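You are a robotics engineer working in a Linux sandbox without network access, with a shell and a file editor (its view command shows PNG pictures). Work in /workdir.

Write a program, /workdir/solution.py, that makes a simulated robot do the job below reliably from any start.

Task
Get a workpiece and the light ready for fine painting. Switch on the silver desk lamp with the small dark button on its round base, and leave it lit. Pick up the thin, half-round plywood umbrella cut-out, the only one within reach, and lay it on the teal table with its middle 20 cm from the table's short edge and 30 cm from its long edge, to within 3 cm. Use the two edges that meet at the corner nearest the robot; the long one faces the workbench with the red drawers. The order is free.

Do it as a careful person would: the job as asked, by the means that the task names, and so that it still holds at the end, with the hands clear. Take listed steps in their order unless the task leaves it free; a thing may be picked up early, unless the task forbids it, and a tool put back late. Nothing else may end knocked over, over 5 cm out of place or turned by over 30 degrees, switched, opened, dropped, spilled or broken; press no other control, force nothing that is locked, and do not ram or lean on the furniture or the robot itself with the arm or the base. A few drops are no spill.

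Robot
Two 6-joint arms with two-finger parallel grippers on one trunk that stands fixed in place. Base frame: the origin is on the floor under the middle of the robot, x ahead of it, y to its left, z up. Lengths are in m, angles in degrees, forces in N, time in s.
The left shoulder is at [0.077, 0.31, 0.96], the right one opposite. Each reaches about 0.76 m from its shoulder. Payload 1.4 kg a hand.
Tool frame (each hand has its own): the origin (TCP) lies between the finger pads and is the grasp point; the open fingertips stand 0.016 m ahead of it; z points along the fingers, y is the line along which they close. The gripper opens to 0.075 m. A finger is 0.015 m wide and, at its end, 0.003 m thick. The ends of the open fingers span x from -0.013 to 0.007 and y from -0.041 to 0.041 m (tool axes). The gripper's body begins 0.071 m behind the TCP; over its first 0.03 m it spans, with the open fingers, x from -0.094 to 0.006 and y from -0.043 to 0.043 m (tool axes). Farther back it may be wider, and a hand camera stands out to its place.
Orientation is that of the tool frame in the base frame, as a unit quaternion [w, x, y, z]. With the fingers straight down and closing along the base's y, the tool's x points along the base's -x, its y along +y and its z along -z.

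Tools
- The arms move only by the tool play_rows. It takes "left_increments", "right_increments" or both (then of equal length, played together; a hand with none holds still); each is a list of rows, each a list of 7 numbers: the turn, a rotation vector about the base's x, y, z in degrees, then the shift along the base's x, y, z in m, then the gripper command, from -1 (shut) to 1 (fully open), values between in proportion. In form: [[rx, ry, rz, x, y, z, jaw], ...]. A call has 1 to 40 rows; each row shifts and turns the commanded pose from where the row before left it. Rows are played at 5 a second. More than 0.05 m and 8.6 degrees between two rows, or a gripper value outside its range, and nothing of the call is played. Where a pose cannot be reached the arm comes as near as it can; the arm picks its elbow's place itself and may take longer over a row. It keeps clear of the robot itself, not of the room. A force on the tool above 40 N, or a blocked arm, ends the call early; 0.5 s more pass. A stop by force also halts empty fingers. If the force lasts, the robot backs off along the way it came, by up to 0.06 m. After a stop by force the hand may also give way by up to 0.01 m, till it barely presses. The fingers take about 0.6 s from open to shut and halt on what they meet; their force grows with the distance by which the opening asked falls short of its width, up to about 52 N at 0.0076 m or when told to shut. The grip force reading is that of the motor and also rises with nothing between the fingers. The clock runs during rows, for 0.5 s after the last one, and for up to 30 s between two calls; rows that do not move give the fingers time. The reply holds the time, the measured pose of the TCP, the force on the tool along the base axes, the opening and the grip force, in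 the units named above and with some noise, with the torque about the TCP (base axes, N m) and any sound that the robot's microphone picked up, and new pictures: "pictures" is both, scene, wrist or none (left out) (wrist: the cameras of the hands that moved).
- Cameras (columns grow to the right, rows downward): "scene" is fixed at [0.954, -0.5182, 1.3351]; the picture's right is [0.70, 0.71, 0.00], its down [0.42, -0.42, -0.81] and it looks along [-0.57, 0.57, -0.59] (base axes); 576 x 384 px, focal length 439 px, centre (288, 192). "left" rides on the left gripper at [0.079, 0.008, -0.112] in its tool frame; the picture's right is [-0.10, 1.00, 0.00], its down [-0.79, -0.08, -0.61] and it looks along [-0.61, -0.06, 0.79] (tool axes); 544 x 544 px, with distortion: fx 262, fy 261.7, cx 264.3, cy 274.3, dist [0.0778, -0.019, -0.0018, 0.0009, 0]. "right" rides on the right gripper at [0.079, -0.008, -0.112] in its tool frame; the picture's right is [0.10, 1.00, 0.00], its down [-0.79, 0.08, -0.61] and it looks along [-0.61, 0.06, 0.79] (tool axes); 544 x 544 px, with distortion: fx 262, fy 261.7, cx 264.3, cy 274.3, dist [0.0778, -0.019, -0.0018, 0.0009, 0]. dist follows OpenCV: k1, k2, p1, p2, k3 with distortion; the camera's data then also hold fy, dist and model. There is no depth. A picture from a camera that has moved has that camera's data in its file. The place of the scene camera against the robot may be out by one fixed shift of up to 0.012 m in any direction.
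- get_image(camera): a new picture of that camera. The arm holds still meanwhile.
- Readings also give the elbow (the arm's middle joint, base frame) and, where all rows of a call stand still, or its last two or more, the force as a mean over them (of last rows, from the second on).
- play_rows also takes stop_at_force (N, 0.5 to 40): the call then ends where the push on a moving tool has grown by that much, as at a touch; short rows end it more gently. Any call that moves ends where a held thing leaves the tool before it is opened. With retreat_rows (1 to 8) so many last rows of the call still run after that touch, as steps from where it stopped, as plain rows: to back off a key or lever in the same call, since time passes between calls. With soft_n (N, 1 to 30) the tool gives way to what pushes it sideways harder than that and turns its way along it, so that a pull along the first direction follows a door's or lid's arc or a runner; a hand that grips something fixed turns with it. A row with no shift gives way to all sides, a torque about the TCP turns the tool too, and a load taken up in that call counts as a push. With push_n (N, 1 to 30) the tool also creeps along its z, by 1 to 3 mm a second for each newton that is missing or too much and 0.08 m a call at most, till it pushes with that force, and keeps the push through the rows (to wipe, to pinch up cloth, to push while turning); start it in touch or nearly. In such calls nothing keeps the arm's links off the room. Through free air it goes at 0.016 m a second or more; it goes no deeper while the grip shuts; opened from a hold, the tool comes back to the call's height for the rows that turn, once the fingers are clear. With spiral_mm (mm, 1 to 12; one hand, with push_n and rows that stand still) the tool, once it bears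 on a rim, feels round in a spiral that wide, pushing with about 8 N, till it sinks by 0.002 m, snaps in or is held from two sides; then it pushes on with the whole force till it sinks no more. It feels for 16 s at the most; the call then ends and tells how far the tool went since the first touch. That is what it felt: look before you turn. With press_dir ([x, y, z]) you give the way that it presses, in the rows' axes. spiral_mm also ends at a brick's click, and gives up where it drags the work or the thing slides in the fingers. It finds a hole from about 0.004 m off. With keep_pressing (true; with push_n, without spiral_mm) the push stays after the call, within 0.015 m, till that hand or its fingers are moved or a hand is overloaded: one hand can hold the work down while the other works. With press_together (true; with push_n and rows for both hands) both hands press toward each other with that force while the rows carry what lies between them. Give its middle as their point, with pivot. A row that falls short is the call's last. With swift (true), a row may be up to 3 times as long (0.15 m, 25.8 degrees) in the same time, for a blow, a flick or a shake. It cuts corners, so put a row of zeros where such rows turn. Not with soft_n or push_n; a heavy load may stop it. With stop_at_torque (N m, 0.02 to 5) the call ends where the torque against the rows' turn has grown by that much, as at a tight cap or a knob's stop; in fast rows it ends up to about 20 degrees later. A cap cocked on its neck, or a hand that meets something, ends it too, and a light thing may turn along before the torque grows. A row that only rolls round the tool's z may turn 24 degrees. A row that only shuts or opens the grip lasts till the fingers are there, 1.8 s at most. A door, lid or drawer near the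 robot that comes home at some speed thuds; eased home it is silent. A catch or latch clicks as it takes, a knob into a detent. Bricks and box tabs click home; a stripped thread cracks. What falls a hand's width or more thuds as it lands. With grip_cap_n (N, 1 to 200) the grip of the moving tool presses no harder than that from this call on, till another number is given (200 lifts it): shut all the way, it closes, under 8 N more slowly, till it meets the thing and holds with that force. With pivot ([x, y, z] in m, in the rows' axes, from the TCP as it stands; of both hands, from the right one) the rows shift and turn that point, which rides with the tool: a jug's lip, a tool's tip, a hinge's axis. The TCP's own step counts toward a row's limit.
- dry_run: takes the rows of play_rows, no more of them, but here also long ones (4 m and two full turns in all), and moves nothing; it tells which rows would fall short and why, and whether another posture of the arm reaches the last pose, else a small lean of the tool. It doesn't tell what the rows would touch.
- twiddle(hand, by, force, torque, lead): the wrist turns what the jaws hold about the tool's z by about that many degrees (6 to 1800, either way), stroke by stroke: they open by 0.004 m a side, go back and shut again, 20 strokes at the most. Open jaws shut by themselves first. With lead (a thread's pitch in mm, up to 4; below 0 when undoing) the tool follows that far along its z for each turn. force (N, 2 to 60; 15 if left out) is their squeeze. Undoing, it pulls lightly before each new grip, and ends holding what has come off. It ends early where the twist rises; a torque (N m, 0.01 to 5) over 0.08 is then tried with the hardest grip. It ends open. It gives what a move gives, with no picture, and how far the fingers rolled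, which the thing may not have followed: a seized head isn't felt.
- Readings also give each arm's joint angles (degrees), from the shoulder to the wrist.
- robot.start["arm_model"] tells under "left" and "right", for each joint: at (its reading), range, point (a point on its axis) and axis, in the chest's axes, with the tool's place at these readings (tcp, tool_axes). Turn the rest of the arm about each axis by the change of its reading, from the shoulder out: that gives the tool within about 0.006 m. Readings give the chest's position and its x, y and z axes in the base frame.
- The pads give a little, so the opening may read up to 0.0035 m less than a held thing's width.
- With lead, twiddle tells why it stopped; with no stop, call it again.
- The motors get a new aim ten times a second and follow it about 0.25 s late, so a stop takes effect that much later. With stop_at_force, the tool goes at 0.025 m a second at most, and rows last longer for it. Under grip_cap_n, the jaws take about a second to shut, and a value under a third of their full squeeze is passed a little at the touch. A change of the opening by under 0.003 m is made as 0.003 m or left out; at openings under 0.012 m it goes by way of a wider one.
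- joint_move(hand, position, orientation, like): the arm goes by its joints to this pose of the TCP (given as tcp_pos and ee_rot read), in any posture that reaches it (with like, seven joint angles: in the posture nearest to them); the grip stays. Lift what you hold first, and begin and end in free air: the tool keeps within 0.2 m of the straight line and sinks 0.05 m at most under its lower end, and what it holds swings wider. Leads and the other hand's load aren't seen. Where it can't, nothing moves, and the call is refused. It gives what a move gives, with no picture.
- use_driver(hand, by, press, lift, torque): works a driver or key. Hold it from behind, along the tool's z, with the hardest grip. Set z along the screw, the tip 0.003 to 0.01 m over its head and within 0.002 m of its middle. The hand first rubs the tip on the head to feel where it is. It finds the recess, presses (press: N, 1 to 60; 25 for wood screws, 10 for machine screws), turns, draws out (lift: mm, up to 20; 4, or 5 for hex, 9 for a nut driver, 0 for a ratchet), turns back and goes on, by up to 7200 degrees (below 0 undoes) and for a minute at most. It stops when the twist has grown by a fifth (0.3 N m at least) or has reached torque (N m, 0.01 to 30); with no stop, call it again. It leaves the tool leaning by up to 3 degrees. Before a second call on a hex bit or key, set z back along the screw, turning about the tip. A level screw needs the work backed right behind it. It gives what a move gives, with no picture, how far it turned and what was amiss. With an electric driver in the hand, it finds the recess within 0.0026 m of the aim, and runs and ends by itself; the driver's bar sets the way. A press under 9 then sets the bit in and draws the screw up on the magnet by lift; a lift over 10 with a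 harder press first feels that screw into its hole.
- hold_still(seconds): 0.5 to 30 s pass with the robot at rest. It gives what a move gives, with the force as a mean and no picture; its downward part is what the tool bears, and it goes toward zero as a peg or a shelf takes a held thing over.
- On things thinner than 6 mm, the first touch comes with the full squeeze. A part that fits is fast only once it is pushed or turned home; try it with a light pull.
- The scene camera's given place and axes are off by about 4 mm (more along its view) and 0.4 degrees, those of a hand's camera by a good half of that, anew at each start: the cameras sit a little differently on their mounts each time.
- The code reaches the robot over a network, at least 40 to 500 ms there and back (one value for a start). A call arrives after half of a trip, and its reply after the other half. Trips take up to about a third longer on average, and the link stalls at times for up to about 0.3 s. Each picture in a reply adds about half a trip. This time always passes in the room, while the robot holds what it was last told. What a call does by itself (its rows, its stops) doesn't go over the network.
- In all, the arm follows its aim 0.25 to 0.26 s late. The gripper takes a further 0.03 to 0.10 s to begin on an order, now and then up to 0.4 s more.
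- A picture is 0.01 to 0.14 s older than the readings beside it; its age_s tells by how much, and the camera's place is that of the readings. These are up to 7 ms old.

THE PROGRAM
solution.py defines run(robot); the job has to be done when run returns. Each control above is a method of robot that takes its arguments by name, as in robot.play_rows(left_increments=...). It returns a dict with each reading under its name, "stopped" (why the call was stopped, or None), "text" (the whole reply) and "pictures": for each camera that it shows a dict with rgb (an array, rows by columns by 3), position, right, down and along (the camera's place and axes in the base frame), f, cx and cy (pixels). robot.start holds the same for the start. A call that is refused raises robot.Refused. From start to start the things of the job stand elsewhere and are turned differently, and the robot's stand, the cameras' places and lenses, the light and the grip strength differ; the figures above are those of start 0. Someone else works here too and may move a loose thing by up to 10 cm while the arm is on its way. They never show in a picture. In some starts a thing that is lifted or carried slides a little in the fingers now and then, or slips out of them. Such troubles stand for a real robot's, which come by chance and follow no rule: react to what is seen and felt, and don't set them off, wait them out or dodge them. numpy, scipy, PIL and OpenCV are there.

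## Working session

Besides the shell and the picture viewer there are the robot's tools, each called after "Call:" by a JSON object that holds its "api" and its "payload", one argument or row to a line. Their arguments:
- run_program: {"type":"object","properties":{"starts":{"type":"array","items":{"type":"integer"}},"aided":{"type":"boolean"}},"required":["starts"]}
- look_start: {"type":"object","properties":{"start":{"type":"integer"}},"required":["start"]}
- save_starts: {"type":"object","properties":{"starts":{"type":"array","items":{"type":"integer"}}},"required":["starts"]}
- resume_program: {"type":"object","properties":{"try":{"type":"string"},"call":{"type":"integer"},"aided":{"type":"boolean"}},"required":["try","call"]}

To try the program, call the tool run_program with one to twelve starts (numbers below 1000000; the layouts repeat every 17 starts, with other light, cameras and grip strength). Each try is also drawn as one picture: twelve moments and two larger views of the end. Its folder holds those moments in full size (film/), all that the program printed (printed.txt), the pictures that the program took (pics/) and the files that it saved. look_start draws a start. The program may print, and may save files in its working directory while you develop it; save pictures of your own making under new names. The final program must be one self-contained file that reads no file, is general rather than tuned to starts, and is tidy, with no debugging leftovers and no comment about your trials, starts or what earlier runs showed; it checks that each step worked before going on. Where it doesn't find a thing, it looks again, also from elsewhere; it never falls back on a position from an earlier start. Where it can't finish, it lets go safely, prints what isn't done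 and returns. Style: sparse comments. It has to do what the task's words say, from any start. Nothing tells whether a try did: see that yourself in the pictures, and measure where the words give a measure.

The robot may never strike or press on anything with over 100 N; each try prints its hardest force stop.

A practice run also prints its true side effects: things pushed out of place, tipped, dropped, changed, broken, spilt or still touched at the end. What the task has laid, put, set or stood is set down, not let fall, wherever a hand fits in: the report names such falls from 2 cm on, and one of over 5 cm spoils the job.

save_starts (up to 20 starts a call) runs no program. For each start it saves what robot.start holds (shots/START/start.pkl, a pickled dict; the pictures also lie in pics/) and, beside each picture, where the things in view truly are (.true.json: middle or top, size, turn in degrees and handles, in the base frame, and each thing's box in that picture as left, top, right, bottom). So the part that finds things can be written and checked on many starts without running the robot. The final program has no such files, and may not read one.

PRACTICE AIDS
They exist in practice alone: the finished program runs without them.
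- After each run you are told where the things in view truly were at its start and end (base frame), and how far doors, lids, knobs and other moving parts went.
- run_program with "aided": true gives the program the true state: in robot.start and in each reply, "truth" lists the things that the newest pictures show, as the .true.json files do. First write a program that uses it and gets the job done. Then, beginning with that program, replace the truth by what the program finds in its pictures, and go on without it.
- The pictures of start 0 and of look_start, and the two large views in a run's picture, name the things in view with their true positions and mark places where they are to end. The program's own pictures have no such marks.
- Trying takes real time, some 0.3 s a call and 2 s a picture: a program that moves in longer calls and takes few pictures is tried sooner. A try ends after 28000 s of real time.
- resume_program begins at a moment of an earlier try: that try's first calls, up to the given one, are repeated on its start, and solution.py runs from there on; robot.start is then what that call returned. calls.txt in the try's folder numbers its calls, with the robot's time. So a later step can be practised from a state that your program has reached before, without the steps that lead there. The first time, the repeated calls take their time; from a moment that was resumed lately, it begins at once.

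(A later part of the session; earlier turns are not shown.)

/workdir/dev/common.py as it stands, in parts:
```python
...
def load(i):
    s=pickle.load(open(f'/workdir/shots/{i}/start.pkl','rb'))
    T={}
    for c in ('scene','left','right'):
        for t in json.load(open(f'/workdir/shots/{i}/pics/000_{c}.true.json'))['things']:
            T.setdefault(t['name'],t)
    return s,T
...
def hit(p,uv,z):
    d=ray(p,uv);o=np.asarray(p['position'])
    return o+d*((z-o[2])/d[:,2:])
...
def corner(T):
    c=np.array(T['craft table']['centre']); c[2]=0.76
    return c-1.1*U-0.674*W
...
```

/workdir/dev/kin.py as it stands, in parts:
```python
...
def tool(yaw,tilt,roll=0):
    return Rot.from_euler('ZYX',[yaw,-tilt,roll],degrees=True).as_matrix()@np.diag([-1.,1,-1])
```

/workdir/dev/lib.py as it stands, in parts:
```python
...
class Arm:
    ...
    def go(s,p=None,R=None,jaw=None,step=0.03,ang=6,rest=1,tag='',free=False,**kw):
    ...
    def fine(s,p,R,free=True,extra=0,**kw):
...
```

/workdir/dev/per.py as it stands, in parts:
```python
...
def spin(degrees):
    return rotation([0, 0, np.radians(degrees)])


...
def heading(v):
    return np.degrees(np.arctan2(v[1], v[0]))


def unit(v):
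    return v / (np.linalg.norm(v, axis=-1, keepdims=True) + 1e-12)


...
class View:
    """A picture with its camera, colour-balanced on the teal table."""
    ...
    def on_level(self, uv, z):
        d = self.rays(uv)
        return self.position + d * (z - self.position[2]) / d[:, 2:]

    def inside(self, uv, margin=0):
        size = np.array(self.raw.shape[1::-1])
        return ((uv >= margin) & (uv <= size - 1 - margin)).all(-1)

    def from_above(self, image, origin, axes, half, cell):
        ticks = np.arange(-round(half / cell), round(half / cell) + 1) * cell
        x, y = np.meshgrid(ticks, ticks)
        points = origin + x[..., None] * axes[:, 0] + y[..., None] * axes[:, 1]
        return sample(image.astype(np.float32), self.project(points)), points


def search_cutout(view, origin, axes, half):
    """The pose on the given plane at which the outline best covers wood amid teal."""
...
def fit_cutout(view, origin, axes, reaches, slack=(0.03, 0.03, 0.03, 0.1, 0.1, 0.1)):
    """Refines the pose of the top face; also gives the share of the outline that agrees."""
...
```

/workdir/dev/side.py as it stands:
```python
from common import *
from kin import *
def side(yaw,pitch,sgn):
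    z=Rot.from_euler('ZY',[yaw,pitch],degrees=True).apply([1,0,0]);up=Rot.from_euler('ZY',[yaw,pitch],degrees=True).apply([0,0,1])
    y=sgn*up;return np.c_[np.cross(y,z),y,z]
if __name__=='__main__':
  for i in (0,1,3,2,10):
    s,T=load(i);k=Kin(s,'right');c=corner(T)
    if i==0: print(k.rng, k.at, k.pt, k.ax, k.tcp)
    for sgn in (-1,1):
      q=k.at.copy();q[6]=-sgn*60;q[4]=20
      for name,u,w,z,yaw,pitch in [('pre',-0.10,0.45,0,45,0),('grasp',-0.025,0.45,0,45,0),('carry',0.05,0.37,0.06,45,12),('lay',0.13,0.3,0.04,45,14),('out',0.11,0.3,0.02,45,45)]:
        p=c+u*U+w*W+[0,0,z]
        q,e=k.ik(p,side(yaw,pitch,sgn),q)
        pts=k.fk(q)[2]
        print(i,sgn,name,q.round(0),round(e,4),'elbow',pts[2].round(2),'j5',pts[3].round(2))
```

View /workdir/out/a.png

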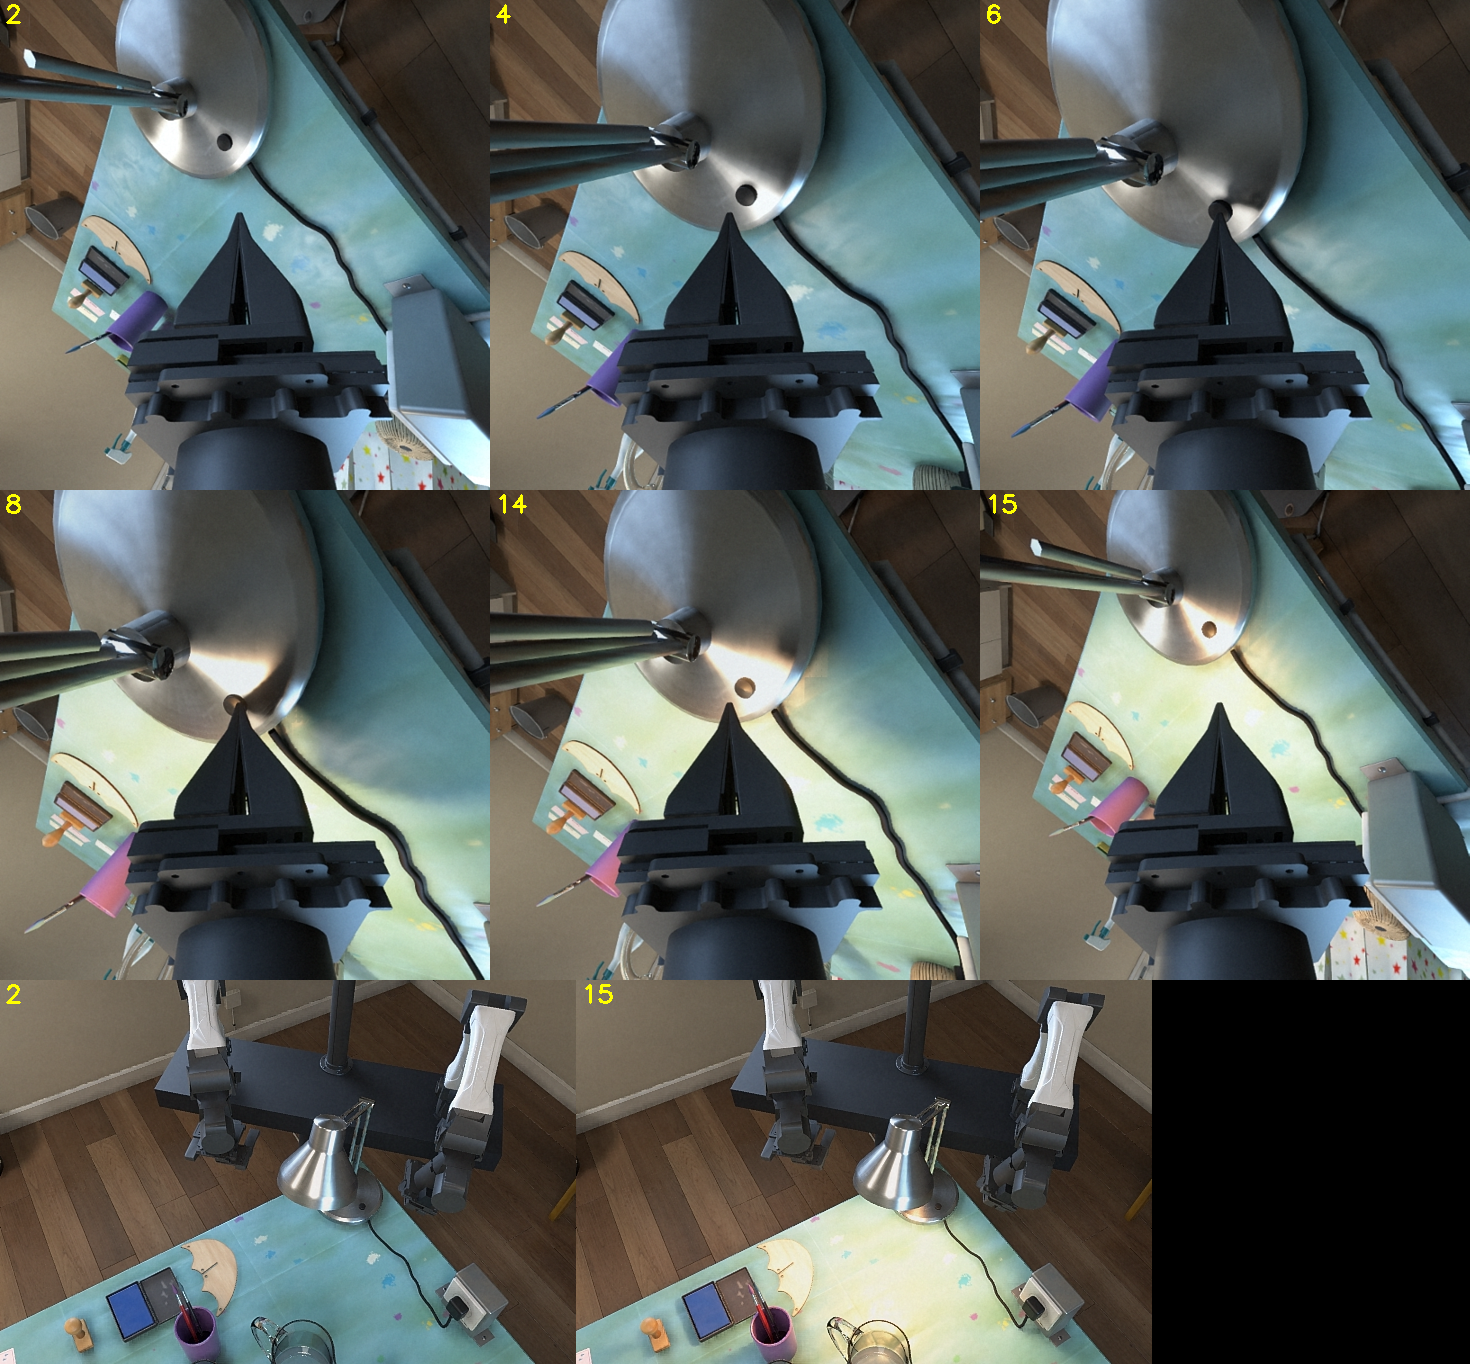

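```bash
cd /workdir/dev; cat > per2.py <<'E'
from per import *
TOP = 0.76
UP = np.array([0.0, 0.0, 1.0])
BASE_RADIUS = 0.085
BUTTON_RADIUS = 0.0065
BUTTON_OFFSET = 0.056
BUTTON_HEIGHT = 0.025


def find_table(view):
    """The near corner, and axes along the long edge (x) and off it, away from the table (y)."""
    mask = cv2.morphologyEx(view.teal.astype(np.uint8), cv2.MORPH_OPEN, np.ones((3, 3)))
    contours = cv2.findContours(mask, cv2.RETR_EXTERNAL, cv2.CHAIN_APPROX_NONE)[0]
    contours = [c[:, 0] for c in contours if cv2.contourArea(c) > 300]
    if not contours:
        return None
    points, inward = [], []
    for uv in contours:
        p = view.on_level(uv, TOP)
        keep = view.inside(uv, 3)
        points.append(p[keep])
        inward.append(np.cross(UP, unit(np.roll(p, -5, 0) - np.roll(p, 5, 0)))[keep])
    points, inward = np.vstack(points), np.vstack(inward)

    def edge(direction):
        facing = points[inward @ direction > 0.95]
        depth = facing @ direction
        near = np.abs(depth[:, None] - depth) < 0.004
        return facing[near[near.sum(1).argmax()]] if len(facing) else facing

    pairs = [(edge(spin(yaw)[:, 0]), edge(-spin(yaw)[:, 1]), yaw) for yaw in np.arange(0, 90, 1.0)]
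    short, long, yaw = max(pairs, key=lambda pair: len(pair[0]) * len(pair[1]))
    if min(len(short), len(long)) < 40:
        return None

    def misfit(x):
        axes = spin(x[2])
        return np.r_[(short - [*x[:2], TOP]) @ axes[:, 0], (long - [*x[:2], TOP]) @ axes[:, 1]]

    x = least_squares(misfit, [0, 0, yaw]).x
    return np.array([*x[:2], TOP]), spin(x[2]), len(short), len(long)


def disc(radius, size):
    ticks = np.arange(-size, size + 1)
    return (np.hypot(*np.meshgrid(ticks, ticks)) <= radius).astype(np.float32)


def find_lamp_base(view, corner, axes):
    cell = 0.003
    evidence, points = view.from_above(np.dstack([view.teal, view.image.min(2) > 0]),
                                       corner + axes @ [0.25, -0.25, 0.012], axes, 0.36, cell)
    teal, seen = evidence[..., 0].copy(), evidence[..., 1]
    local = (points - corner) @ axes
    on_table = (local[..., 0] > 0) & (local[..., 1] < 0)
    radius = BASE_RADIUS / cell
    body, ring = disc(radius - 1, 36), disc(radius + 6, 36) - disc(radius + 1, 36)
    score = (cv2.filter2D(teal + 0.5 * ~on_table, -1, ring / ring.sum())
             - 2 * cv2.filter2D(np.maximum(teal, 1 - on_table * seen), -1, body / body.sum()))
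    at = np.unravel_index(score.argmax(), score.shape)
    return points[at], score[at]


def find_button(view, around, half):
    """The round dark spot amid bare metal that stands out most, at the height of `around`."""
    cell = 0.0008
    picture, points = view.from_above(np.dstack([view.image.mean(2), view.teal]), around, np.eye(3), half, cell)
    light = np.log(cv2.GaussianBlur(picture[..., 0], (0, 0), 1.5) + 10)
    radius = BUTTON_RADIUS / cell
    ring = disc(radius + 7, 16) - disc(radius + 5, 16)
    core = disc(0.55 * radius, 16)
    score = (cv2.erode(light, ring.astype(np.uint8)) - cv2.filter2D(light, -1, core / core.sum())
             - cv2.filter2D(picture[..., 1], -1, ring / ring.sum()))
    score = cv2.GaussianBlur(score, (0, 0), 1.5)
    score[np.linalg.norm(points - around, axis=2) > half - 0.012] = -1
    at = np.unravel_index(score.argmax(), score.shape)
    s2=score.copy();s2[np.linalg.norm(points-points[at],axis=2)<0.012]=-1
    return points[at], score[at], s2.max()
E
cat > t6.py <<'E'
from common import *
from per2 import *
import time
for i in range(38):
    if i==27: continue
    s,T=load(i);v=View(s['pictures']['scene']);c=corner(T)
    t0=time.time();c2,A,n1,n2=find_table(v);t1=time.time()
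    o,R,sc=search_cutout(v,c2+A@[0.15,-0.4,0.003],np.eye(3),0.42)
    o,R,g=fit_cutout(v,o,R,(5,4,3),(0.02,0.02,1e-5,1e-5,1e-5,0.1))
    o3,R3,g3=fit_cutout(v,o,R,(4,3),(0.03,0.03,0.03,1e-5,1e-5,0.1))
    l=(o-c2)@A;tr=np.array(T['wooden umbrella']['centre'])-c
    b,bs=find_lamp_base(v,c2,A);lb=(b-c2)@A
    k,ks,k2=find_button(v,np.array([*b[:2],TOP+0.025]),0.085);lk=(k-c2)@A
    print(i,((c2-c)[:2]*1000).round(),'yaw %.1f'%heading(A[:,0]),n1,n2,'| umb %.2f %.2f err %.0f %.0f dz %.0f'%(sc,g,1000*(l[0]-tr@U),1000*(-l[1]-tr@W),1000*(o3[2]-o[2])),'| base',(lb[:2]*1000).round(),'%.2f'%bs,'btn',(lk[:2]*1000).round(),'%.2f %.2f'%(ks,k2))
print(t1-t0)
E
python3 t6.py
```

```text
0 [ 9. -7.] yaw 44.8 144 183 | umb 1.00 0.98 err -1 -4 dz -0 | base [ 82. -88.] 0.63 btn [137. -92.] 0.22 0.12
1 [-2. -4.] yaw 45.0 147 137 | umb 0.97 0.88 err -3 -4 dz -0 | base [ 82. -88.] 0.64 btn [139. -90.] 0.13 0.02
2 [ 7. -8.] yaw 45.2 246 126 | umb 1.01 0.92 err -4 -2 dz -10 | base [ 112. -610.] 0.30 btn [ 125. -643.] 0.01 -0.00
3 [14. -5.] yaw 44.7 156 158 | umb 0.72 0.60 err -3 -9 dz -4 | base [ 79. -85.] 0.58 btn [134. -84.] 0.08 0.03
4 [-12. -14.] yaw 45.8 248 125 | umb 0.73 0.59 err -5 -3 dz -6 | base [ 82. -88.] 0.57 btn [139. -88.] 0.13 0.04
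5 [-2. -1.] yaw 45.1 224 111 | umb 1.01 0.96 err -3 1 dz -5 | base [ 82. -88.] 0.60 btn [139. -89.] 0.32 0.10
6 [-8.  0.] yaw 44.4 171 175 | umb 0.93 0.76 err 1 4 dz 3 | base [ 79. -91.] 0.57 btn [  63. -150.] 0.04 0.00
7 [1. 6.] yaw 44.9 234 160 | umb 0.67 0.56 err -7 -2 dz 19 | base [ 82. -88.] 0.59 btn [138. -90.] 0.09 0.05
8 [ -4. -21.] yaw 44.7 145 123 | umb 1.01 0.96 err -1 -6 dz -3 | base [ 79. -85.] 0.52 btn [137. -87.] 0.32 0.05
9 [-16.  -2.] yaw 45.4 244 141 | umb 0.99 0.80 err -1 4 dz 6 | base [ 85. -91.] 0.58 btn [140. -90.] 0.04 0.03
10 [ -3. -10.] yaw 45.3 189 146 | umb 1.00 0.97 err -4 -2 dz 3 | base [ 82. -88.] 0.59 btn [139. -88.] 0.14 0.01
11 [ 2. -5.] yaw 45.4 231 81 | umb 1.01 0.95 err -5 -3 dz -6 | base [ 124. -610.] 0.51 btn [ 137. -597.] 0.12 -0.00
12 [-1.  9.] yaw 44.8 138 136 | umb 0.90 0.83 err -2 2 dz 5 | base [ 82. -91.] 0.56 btn [140. -92.] 0.05 0.02
13 [-10.  -1.] yaw 44.9 179 149 | umb 0.95 0.86 err -1 -2 dz 1 | base [ 82. -88.] 0.63 btn [139. -91.] 0.23 0.02
14 [  3. -15.] yaw 44.8 140 178 | umb 1.01 0.92 err -1 -6 dz -2 | base [ 79. -88.] 0.61 btn [ 65. -69.] 0.32 0.10
15 [-5. -9.] yaw 45.1 298 107 | umb 1.05 0.98 err -4 -3 dz -3 | base [ 82. -88.] 0.61 btn [138. -89.] 0.15 0.04
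16 [-1.  8.] yaw 45.2 150 133 | umb 1.00 0.96 err -0 2 dz 0 | base [ 82. -88.] 0.61 btn [139. -92.] 0.24 0.06
17 [-2. -9.] yaw 45.6 242 110 | umb 0.97 0.97 err -6 3 dz 4 | base [ 85. -91.] 0.54 btn [140. -89.] 0.46 0.00
18 [15. -4.] yaw 44.6 199 145 | umb 0.88 0.77 err -4 -7 dz -0 | base [ 82. -88.] 0.60 btn [138. -90.] 0.07 0.03
19 [-3. -2.] yaw 45.7 167 166 | umb 0.96 0.85 err -1 1 dz -3 | base [ 82. -88.] 0.56 btn [ 62. -75.] 0.08 0.08
20 [-14.   7.] yaw 44.9 169 134 | umb 0.81 0.75 err -2 6 dz 7 | base [ 82. -91.] 0.60 btn [138. -86.] 0.08 0.01
21 [ 2. -4.] yaw 45.4 141 127 | umb 0.98 0.76 err -3 -2 dz -1 | base [ 82. -88.] 0.63 btn [139. -91.] 0.18 0.03
22 [11. -6.] yaw 45.2 161 159 | umb 0.83 0.71 err -1 -2 dz -7 | base [ 79. -88.] 0.56 btn [138. -92.] 0.17 0.03
23 [ -4. -12.] yaw 45.5 247 125 | umb 0.80 0.60 err -4 0 dz 3 | base [ 85. -88.] 0.51 btn [137. -84.] 0.07 0.03
24 [-13.  -6.] yaw 45.2 159 206 | umb 0.99 0.95 err 5 -2 dz -8 | base [ 82. -88.] 0.63 btn [143. -91.] 0.27 0.08
25 [-3. -1.] yaw 45.2 131 132 | umb 0.92 0.79 err -2 1 dz 2 | base [ 82. -88.] 0.60 btn [139. -91.] 0.15 0.01
26 [20. -2.] yaw 45.3 279 125 | umb 0.97 0.75 err -5 -3 dz -9 | base [ 79. -88.] 0.56 btn [136. -91.] 0.11 0.02
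28 [-16.  -4.] yaw 45.3 256 120 | umb 0.88 0.57 err -4 -0 dz 13 | base [ 85. -88.] 0.58 btn [140. -89.] 0.13 0.01Traceback (most recent call last):
  File "/workdir/dev/t6.py", line 7, in <module>
    t0=time.time();c2,A,n1,n2=find_table(v);t1=time.time()
                   ^^^^^^^^^^
TypeError: cannot unpack non-iterable NoneType object
```

```bash
cd /workdir/dev; cat > t7.py <<'E'
from common import *
from per2 import *
import sys
ims=[]
for i in map(int,sys.argv[1:]):
    s,T=load(i);v=View(s['pictures']['scene'])
    im=np.clip(v.image,0,255).astype(np.uint8)[:,:,::-1].copy();m=im.copy();m[v.teal]=(0,255,0)
    ims.append(np.vstack([im,m]))
cv2.imwrite('../out/a.png',np.hstack(ims))
E
python3 t7.py 29 2 11
```

```text
(no output)
```

View /workdir/out/a.png

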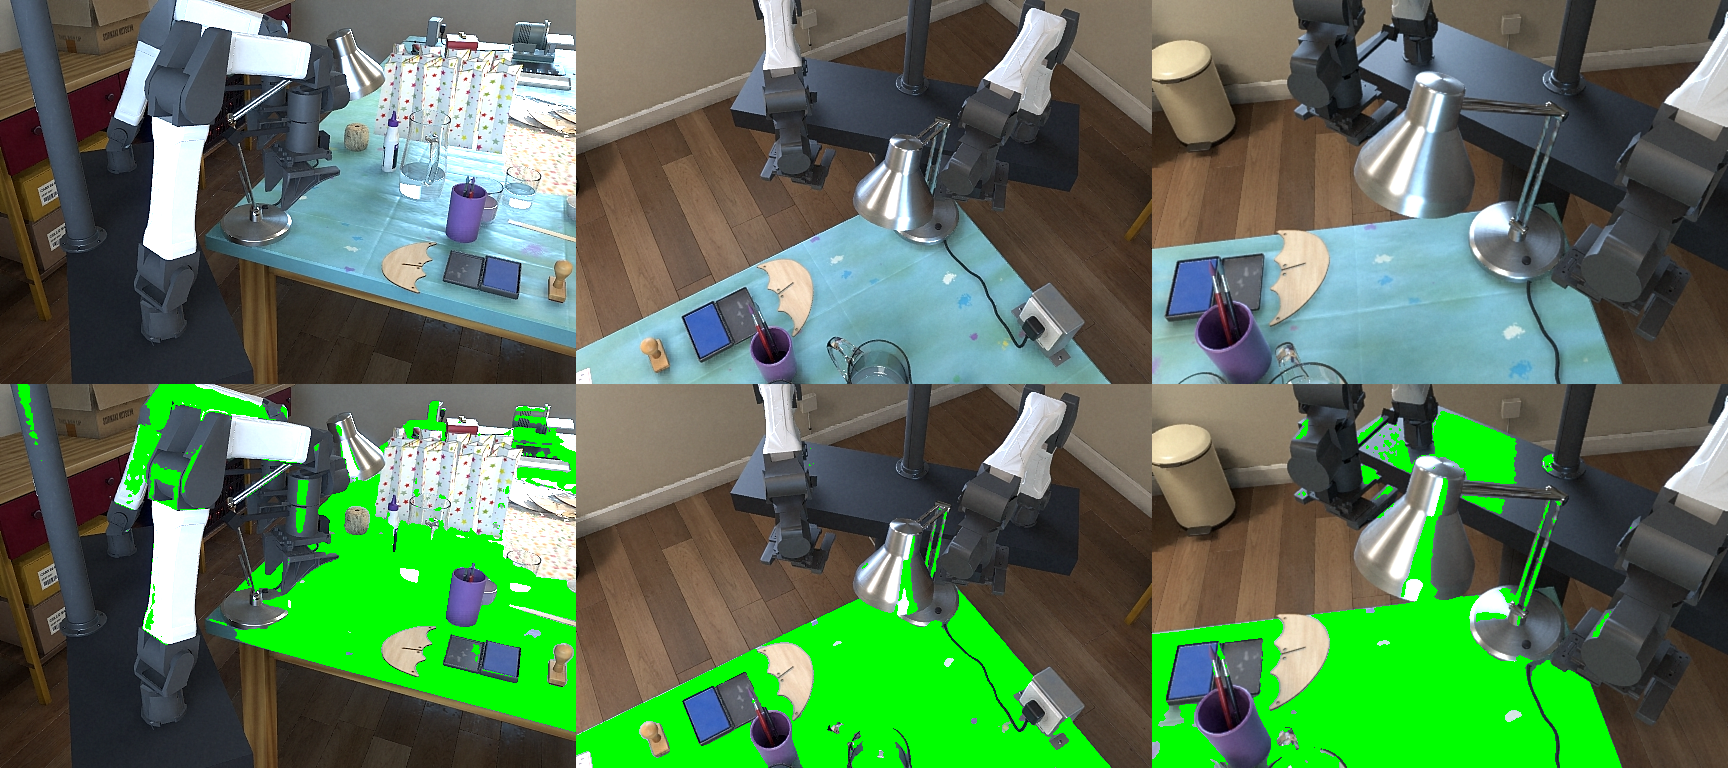

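Call:
{"api": "save_starts", "payload": {
  "starts": [100,101,102,103,104,105,106,107,108,109,110,111,112,113,114,115,116,117,118,119]
}}

```text
shots/100: start.pkl, pics/000_scene.true.json, pics/000_right.true.json, pics/000_left.true.json
shots/101: start.pkl, pics/000_scene.true.json, pics/000_right.true.json, pics/000_left.true.json
shots/102: start.pkl, pics/000_scene.true.json, pics/000_right.true.json, pics/000_left.true.json
shots/103: start.pkl, pics/000_scene.true.json, pics/000_right.true.json, pics/000_left.true.json
shots/104: start.pkl, pics/000_scene.true.json, pics/000_right.true.json, pics/000_left.true.json
shots/105: start.pkl, pics/000_scene.true.json, pics/000_right.true.json, pics/000_left.true.json
shots/106: start.pkl, pics/000_scene.true.json, pics/000_right.true.json, pics/000_left.true.json
shots/107: start.pkl, pics/000_scene.true.json, pics/000_right.true.json, pics/000_left.true.json
shots/108: start.pkl, pics/000_scene.true.json, pics/000_right.true.json, pics/000_left.true.json
shots/109: start.pkl, pics/000_scene.true.json, pics/000_right.true.json, pics/000_left.true.json
shots/110: start.pkl, pics/000_scene.true.json, pics/000_right.true.json, pics/000_left.true.json
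shots/111: start.pkl, pics/000_scene.true.json, pics/000_right.true.json, pics/000_left.true.json
shots/112: start.pkl, pics/000_scene.true.json, pics/000_right.true.json, pics/000_left.true.json
shots/113: start.pkl, pics/000_scene.true.json, pics/000_right.true.json, pics/000_left.true.json
shots/114: start.pkl, pics/000_scene.true.json, pics/000_right.true.json, pics/000_left.true.json
shots/115: start.pkl, pics/000_scene.true.json, pics/000_right.true.json, pics/000_left.true.json
shots/116: start.pkl, pics/000_scene.true.json, pics/000_right.true.json, pics/000_left.true.json
shots/117: start.pkl, pics/000_scene.true.json, pics/000_right.true.json, pics/000_left.true.json
shots/118: start.pkl, pics/000_scene.true.json, pics/000_right.true.json, pics/000_left.true.json
shots/119: start.pkl, pics/000_scene.true.json, pics/000_right.true.json, pics/000_left.true.json
```

Call:
{"api": "save_starts", "payload": {
  "starts": [120,121,122,123,124,125,126,127,128,129,130,131,132,133,134,135,136,137,138,139]
}}

```text
shots/120: start.pkl, pics/000_scene.true.json, pics/000_right.true.json, pics/000_left.true.json
shots/121: start.pkl, pics/000_scene.true.json, pics/000_right.true.json, pics/000_left.true.json
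shots/122: start.pkl, pics/000_scene.true.json, pics/000_right.true.json, pics/000_left.true.json
shots/123: start.pkl, pics/000_scene.true.json, pics/000_right.true.json, pics/000_left.true.json
shots/124: start.pkl, pics/000_scene.true.json, pics/000_right.true.json, pics/000_left.true.json
shots/125: start.pkl, pics/000_scene.true.json, pics/000_right.true.json, pics/000_left.true.json
shots/126: start.pkl, pics/000_scene.true.json, pics/000_right.true.json, pics/000_left.true.json
shots/127: start.pkl, pics/000_scene.true.json, pics/000_right.true.json, pics/000_left.true.json
shots/128: start.pkl, pics/000_scene.true.json, pics/000_right.true.json, pics/000_left.true.json
shots/129: start.pkl, pics/000_scene.true.json, pics/000_right.true.json, pics/000_left.true.json
shots/130: start.pkl, pics/000_scene.true.json, pics/000_right.true.json, pics/000_left.true.json
shots/131: start.pkl, pics/000_scene.true.json, pics/000_right.true.json, pics/000_left.true.json
shots/132: start.pkl, pics/000_scene.true.json, pics/000_right.true.json, pics/000_left.true.json
shots/133: start.pkl, pics/000_scene.true.json, pics/000_right.true.json, pics/000_left.true.json
shots/134: start.pkl, pics/000_scene.true.json, pics/000_right.true.json, pics/000_left.true.json
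shots/135: start.pkl, pics/000_scene.true.json, pics/000_right.true.json, pics/000_left.true.json
shots/136: start.pkl, pics/000_scene.true.json, pics/000_right.true.json, pics/000_left.true.json
shots/137: start.pkl, pics/000_scene.true.json, pics/000_right.true.json, pics/000_left.true.json
shots/138: start.pkl, pics/000_scene.true.json, pics/000_right.true.json, pics/000_left.true.json
shots/139: start.pkl, pics/000_scene.true.json, pics/000_right.true.json, pics/000_left.true.json
```

Call:
{"api": "save_starts", "payload": {
  "starts": [140,141,142,143,144,145,146,147,148,149,150,151,152,153,154,155,156,157,158,159]
}}

```text
shots/140: start.pkl, pics/000_scene.true.json, pics/000_right.true.json, pics/000_left.true.json
shots/141: start.pkl, pics/000_scene.true.json, pics/000_right.true.json, pics/000_left.true.json
shots/142: start.pkl, pics/000_scene.true.json, pics/000_right.true.json, pics/000_left.true.json
shots/143: start.pkl, pics/000_scene.true.json, pics/000_right.true.json, pics/000_left.true.json
shots/144: start.pkl, pics/000_scene.true.json, pics/000_right.true.json, pics/000_left.true.json
shots/145: start.pkl, pics/000_scene.true.json, pics/000_right.true.json, pics/000_left.true.json
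shots/146: start.pkl, pics/000_scene.true.json, pics/000_right.true.json, pics/000_left.true.json
shots/147: start.pkl, pics/000_scene.true.json, pics/000_right.true.json, pics/000_left.true.json
shots/148: start.pkl, pics/000_scene.true.json, pics/000_right.true.json, pics/000_left.true.json
shots/149: start.pkl, pics/000_scene.true.json, pics/000_right.true.json, pics/000_left.true.json
shots/150: start.pkl, pics/000_scene.true.json, pics/000_right.true.json, pics/000_left.true.json
shots/151: start.pkl, pics/000_scene.true.json, pics/000_right.true.json, pics/000_left.true.json
shots/152: start.pkl, pics/000_scene.true.json, pics/000_right.true.json, pics/000_left.true.json
shots/153: start.pkl, pics/000_scene.true.json, pics/000_right.true.json, pics/000_left.true.json
shots/154: start.pkl, pics/000_scene.true.json, pics/000_right.true.json, pics/000_left.true.json
shots/155: start.pkl, pics/000_scene.true.json, pics/000_right.true.json, pics/000_left.true.json
shots/156: start.pkl, pics/000_scene.true.json, pics/000_right.true.json, pics/000_left.true.json
shots/157: start.pkl, pics/000_scene.true.json, pics/000_right.true.json, pics/000_left.true.json
shots/158: start.pkl, pics/000_scene.true.json, pics/000_right.true.json, pics/000_left.true.json
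shots/159: start.pkl, pics/000_scene.true.json, pics/000_right.true.json, pics/000_left.true.json
```

```bash
cd /workdir/dev; cat >> common.py <<'E'
import os
ALL=sorted(int(d) for d in os.listdir('/workdir/shots') if d.isdigit())
E
python3 - <<'E'
from common import *
rows=[]
for i in ALL:
    s,T=load(i);c=corner(T);p=s['pictures']['scene'];d=np.array(p['position'])-c;a=np.array(p['along'])
    l=hit(p,[p['cx'],p['cy']],0.76)[0]-c
    rows.append((round(np.degrees(np.arctan2(-a[1],-a[0]))),i,d@U,d@W,d[2],l@U,l@W,p['f']))
rows.sort()
for r in rows[:14]+rows[-8:]: print('az %d start %d cam u %.2f w %.2f h %.2f looks at %.2f %.2f f %.0f'%r)
print([r[0] for r in rows]);print(np.array(rows).min(0),np.array(rows).max(0))
E
```

```text
az -126 start 139 cam u -0.55 w 0.38 h 0.60 looks at 0.33 0.25 f 528
az -123 start 134 cam u -0.51 w 0.41 h 0.63 looks at 0.30 0.24 f 528
az -111 start 29 cam u -0.87 w 0.60 h 0.69 looks at 0.27 0.09 f 528
az -87 start 136 cam u -0.36 w 0.67 h 0.66 looks at 0.11 0.15 f 447
az -64 start 24 cam u -0.19 w 0.97 h 0.98 looks at 0.09 0.15 f 528
az -62 start 141 cam u -0.06 w 0.72 h 0.72 looks at 0.11 0.17 f 423
az -54 start 120 cam u -0.05 w 0.71 h 0.79 looks at 0.04 0.14 f 416
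az -51 start 112 cam u 0.02 w 0.88 h 1.08 looks at 0.10 0.13 f 528
az -50 start 16 cam u 0.02 w 0.91 h 1.05 looks at 0.08 0.14 f 528
az -49 start 33 cam u 0.04 w 0.68 h 0.79 looks at 0.08 0.15 f 387
az -49 start 124 cam u 0.02 w 0.70 h 0.76 looks at 0.06 0.14 f 400
az -48 start 105 cam u 0.04 w 0.77 h 0.67 looks at 0.08 0.12 f 405
az -47 start 157 cam u 0.04 w 1.01 h 0.96 looks at 0.07 0.11 f 528
az -46 start 37 cam u 0.06 w 0.78 h 0.68 looks at 0.08 0.12 f 406
az 21 start 153 cam u 0.72 w 0.39 h 0.68 looks at -0.04 0.05 f 473
az 24 start 5 cam u 0.67 w 0.46 h 1.06 looks at -0.04 0.19 f 528
az 29 start 154 cam u 0.66 w 0.37 h 0.64 looks at -0.09 0.15 f 528
az 37 start 11 cam u 0.61 w 0.31 h 0.76 looks at -0.06 0.21 f 528
az 37 start 133 cam u 0.73 w 0.29 h 0.63 looks at -0.11 0.18 f 528
az 39 start 149 cam u 0.72 w 0.25 h 0.53 looks at -0.11 0.16 f 528
az 57 start 17 cam u 0.69 w 0.05 h 0.83 looks at -0.08 0.21 f 528
az 106 start 146 cam u 0.30 w -0.35 h 0.87 looks at 0.05 0.11 f 348
[-126, -123, -111, -87, -64, -62, -54, -51, -50, -49, -49, -48, -47, -46, -45, -44, -44, -43, -41, -41, -40, -40, -40, -39, -38, -38, -37, -36, -36, -35, -34, -34, -33, -33, -31, -31, -30, -29, -29, -28, -28, -27, -27, -25, -23, -22, -21, -20, -20, -20, -19, -17, -15, -15, -14, -13, -13, -13, -12, -12, -12, -9, -9, -7, -7, -6, -3, -1, -1, 0, 1, 1, 1, 2, 3, 4, 4, 4, 5, 6, 8, 8, 8, 10, 12, 13, 15, 18, 20, 21, 24, 29, 37, 37, 39, 57, 106]
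[-126.        0.       -0.8694   -0.3477    0.531    -0.1129    0.0297  347.9   ] [106.     159.       0.899    1.1032   1.2674   0.326    0.2455 527.5   ]
```

```bash
cd /workdir/dev; python3 - <<'E'
from common import *
ims=[cv2.imread(f'/workdir/shots/{i}/pics/000_scene.png') for i in (139,134,136,146,17,149)]
cv2.imwrite('/workdir/out/a.png',np.vstack([np.hstack(ims[i:i+3]) for i in (0,3)]))
E
```

```text
(no output)
```

View /workdir/out/a.png

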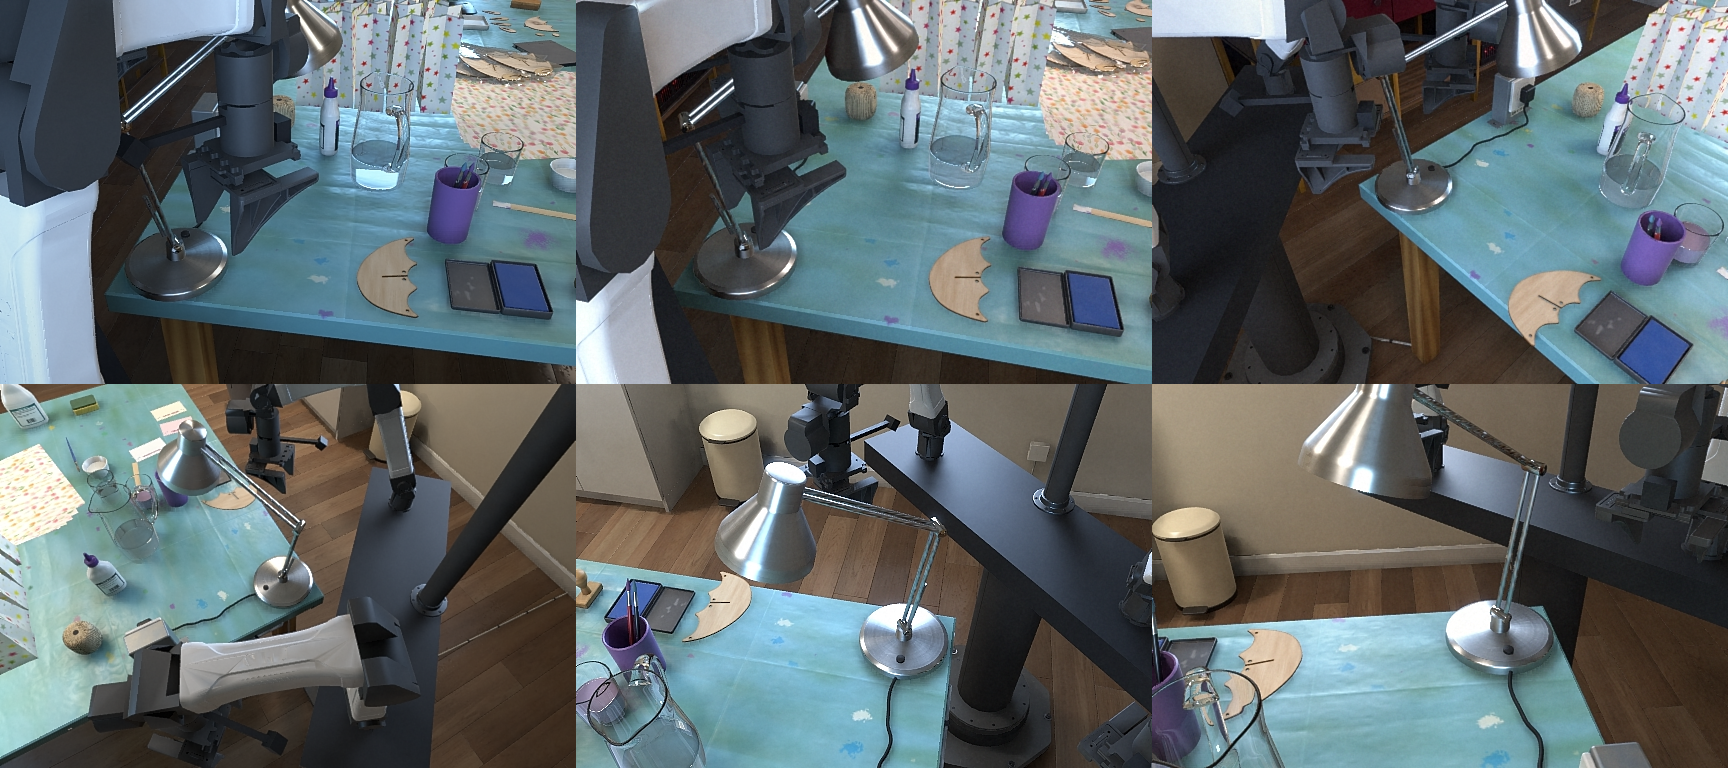

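```bash
cd /workdir; cat > /workdir/solution.py <<'E'
import sys,os,pickle
sys.path.insert(0,'/workdir/dev')
from lib import *
from side import side
from per import *
from common import U,W
Z=np.array([0,0,1.])
def run(robot):
    a=Arm(robot,'right');l=Arm(robot,'left');D={}
    c=np.array(a.truth['craft table']['centre']);c[2]=0.76;c=c-1.1*U-0.674*W
    b=np.array(a.truth['desk lamp switch']['handles'][0])
    T=lambda u,w,z:c+u*U+w*W+z*Z
    def keep(n,arm,r):
        assert not r['stopped']
        D[n]=dict(pic=r['pictures'][arm.h],p=arm.p,R=arm.R,c=c,b=b,umb=arm.truth.get('wooden umbrella'),q=arm.q)
    p=np.array(a.truth['wooden umbrella']['centre'])-c;u,w=p@U,p@W
    for n,(uu,ww,z,yaw,tilt) in dict(C=(0,0.28,0.16,45,10),A=(-0.04,0.29,0.12,45,20),B=(0.03,0.31,0.09,45,20)).items():
        keep(n,a,a.go(T(uu,ww,z),tool(yaw,tilt),jaw=-1,pictures='wrist'))
    p=T(max(0.06,u-0.04),w,0.07);yaw=heading(p-[0.06,-0.3,0])+8
    keep('N',a,a.fine(p,side(yaw,60,1),pictures='wrist'))
    a.go(T(-0.05,0.38,0.12),side(45,50,1))
    R=tool(0,4,-24);out=spin(80)[:,0]
    B=lambda d:b+np.array(d)-R@[0,0,0.016]
    l.go(l.p+0.05*out,jaw=-1)
    keep('L1',l,l.go(B(0.05*out+0.10*Z),R,pictures='wrist'))
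    keep('L2',l,l.fine(B(0.01*out+0.05*Z),R,pictures='wrist'))
    keep('L3',l,l.fine(B(0.025*Z),R,pictures='wrist'))
    pickle.dump(D,open('data.pkl','wb'))
E
```

```text
(no output)
```

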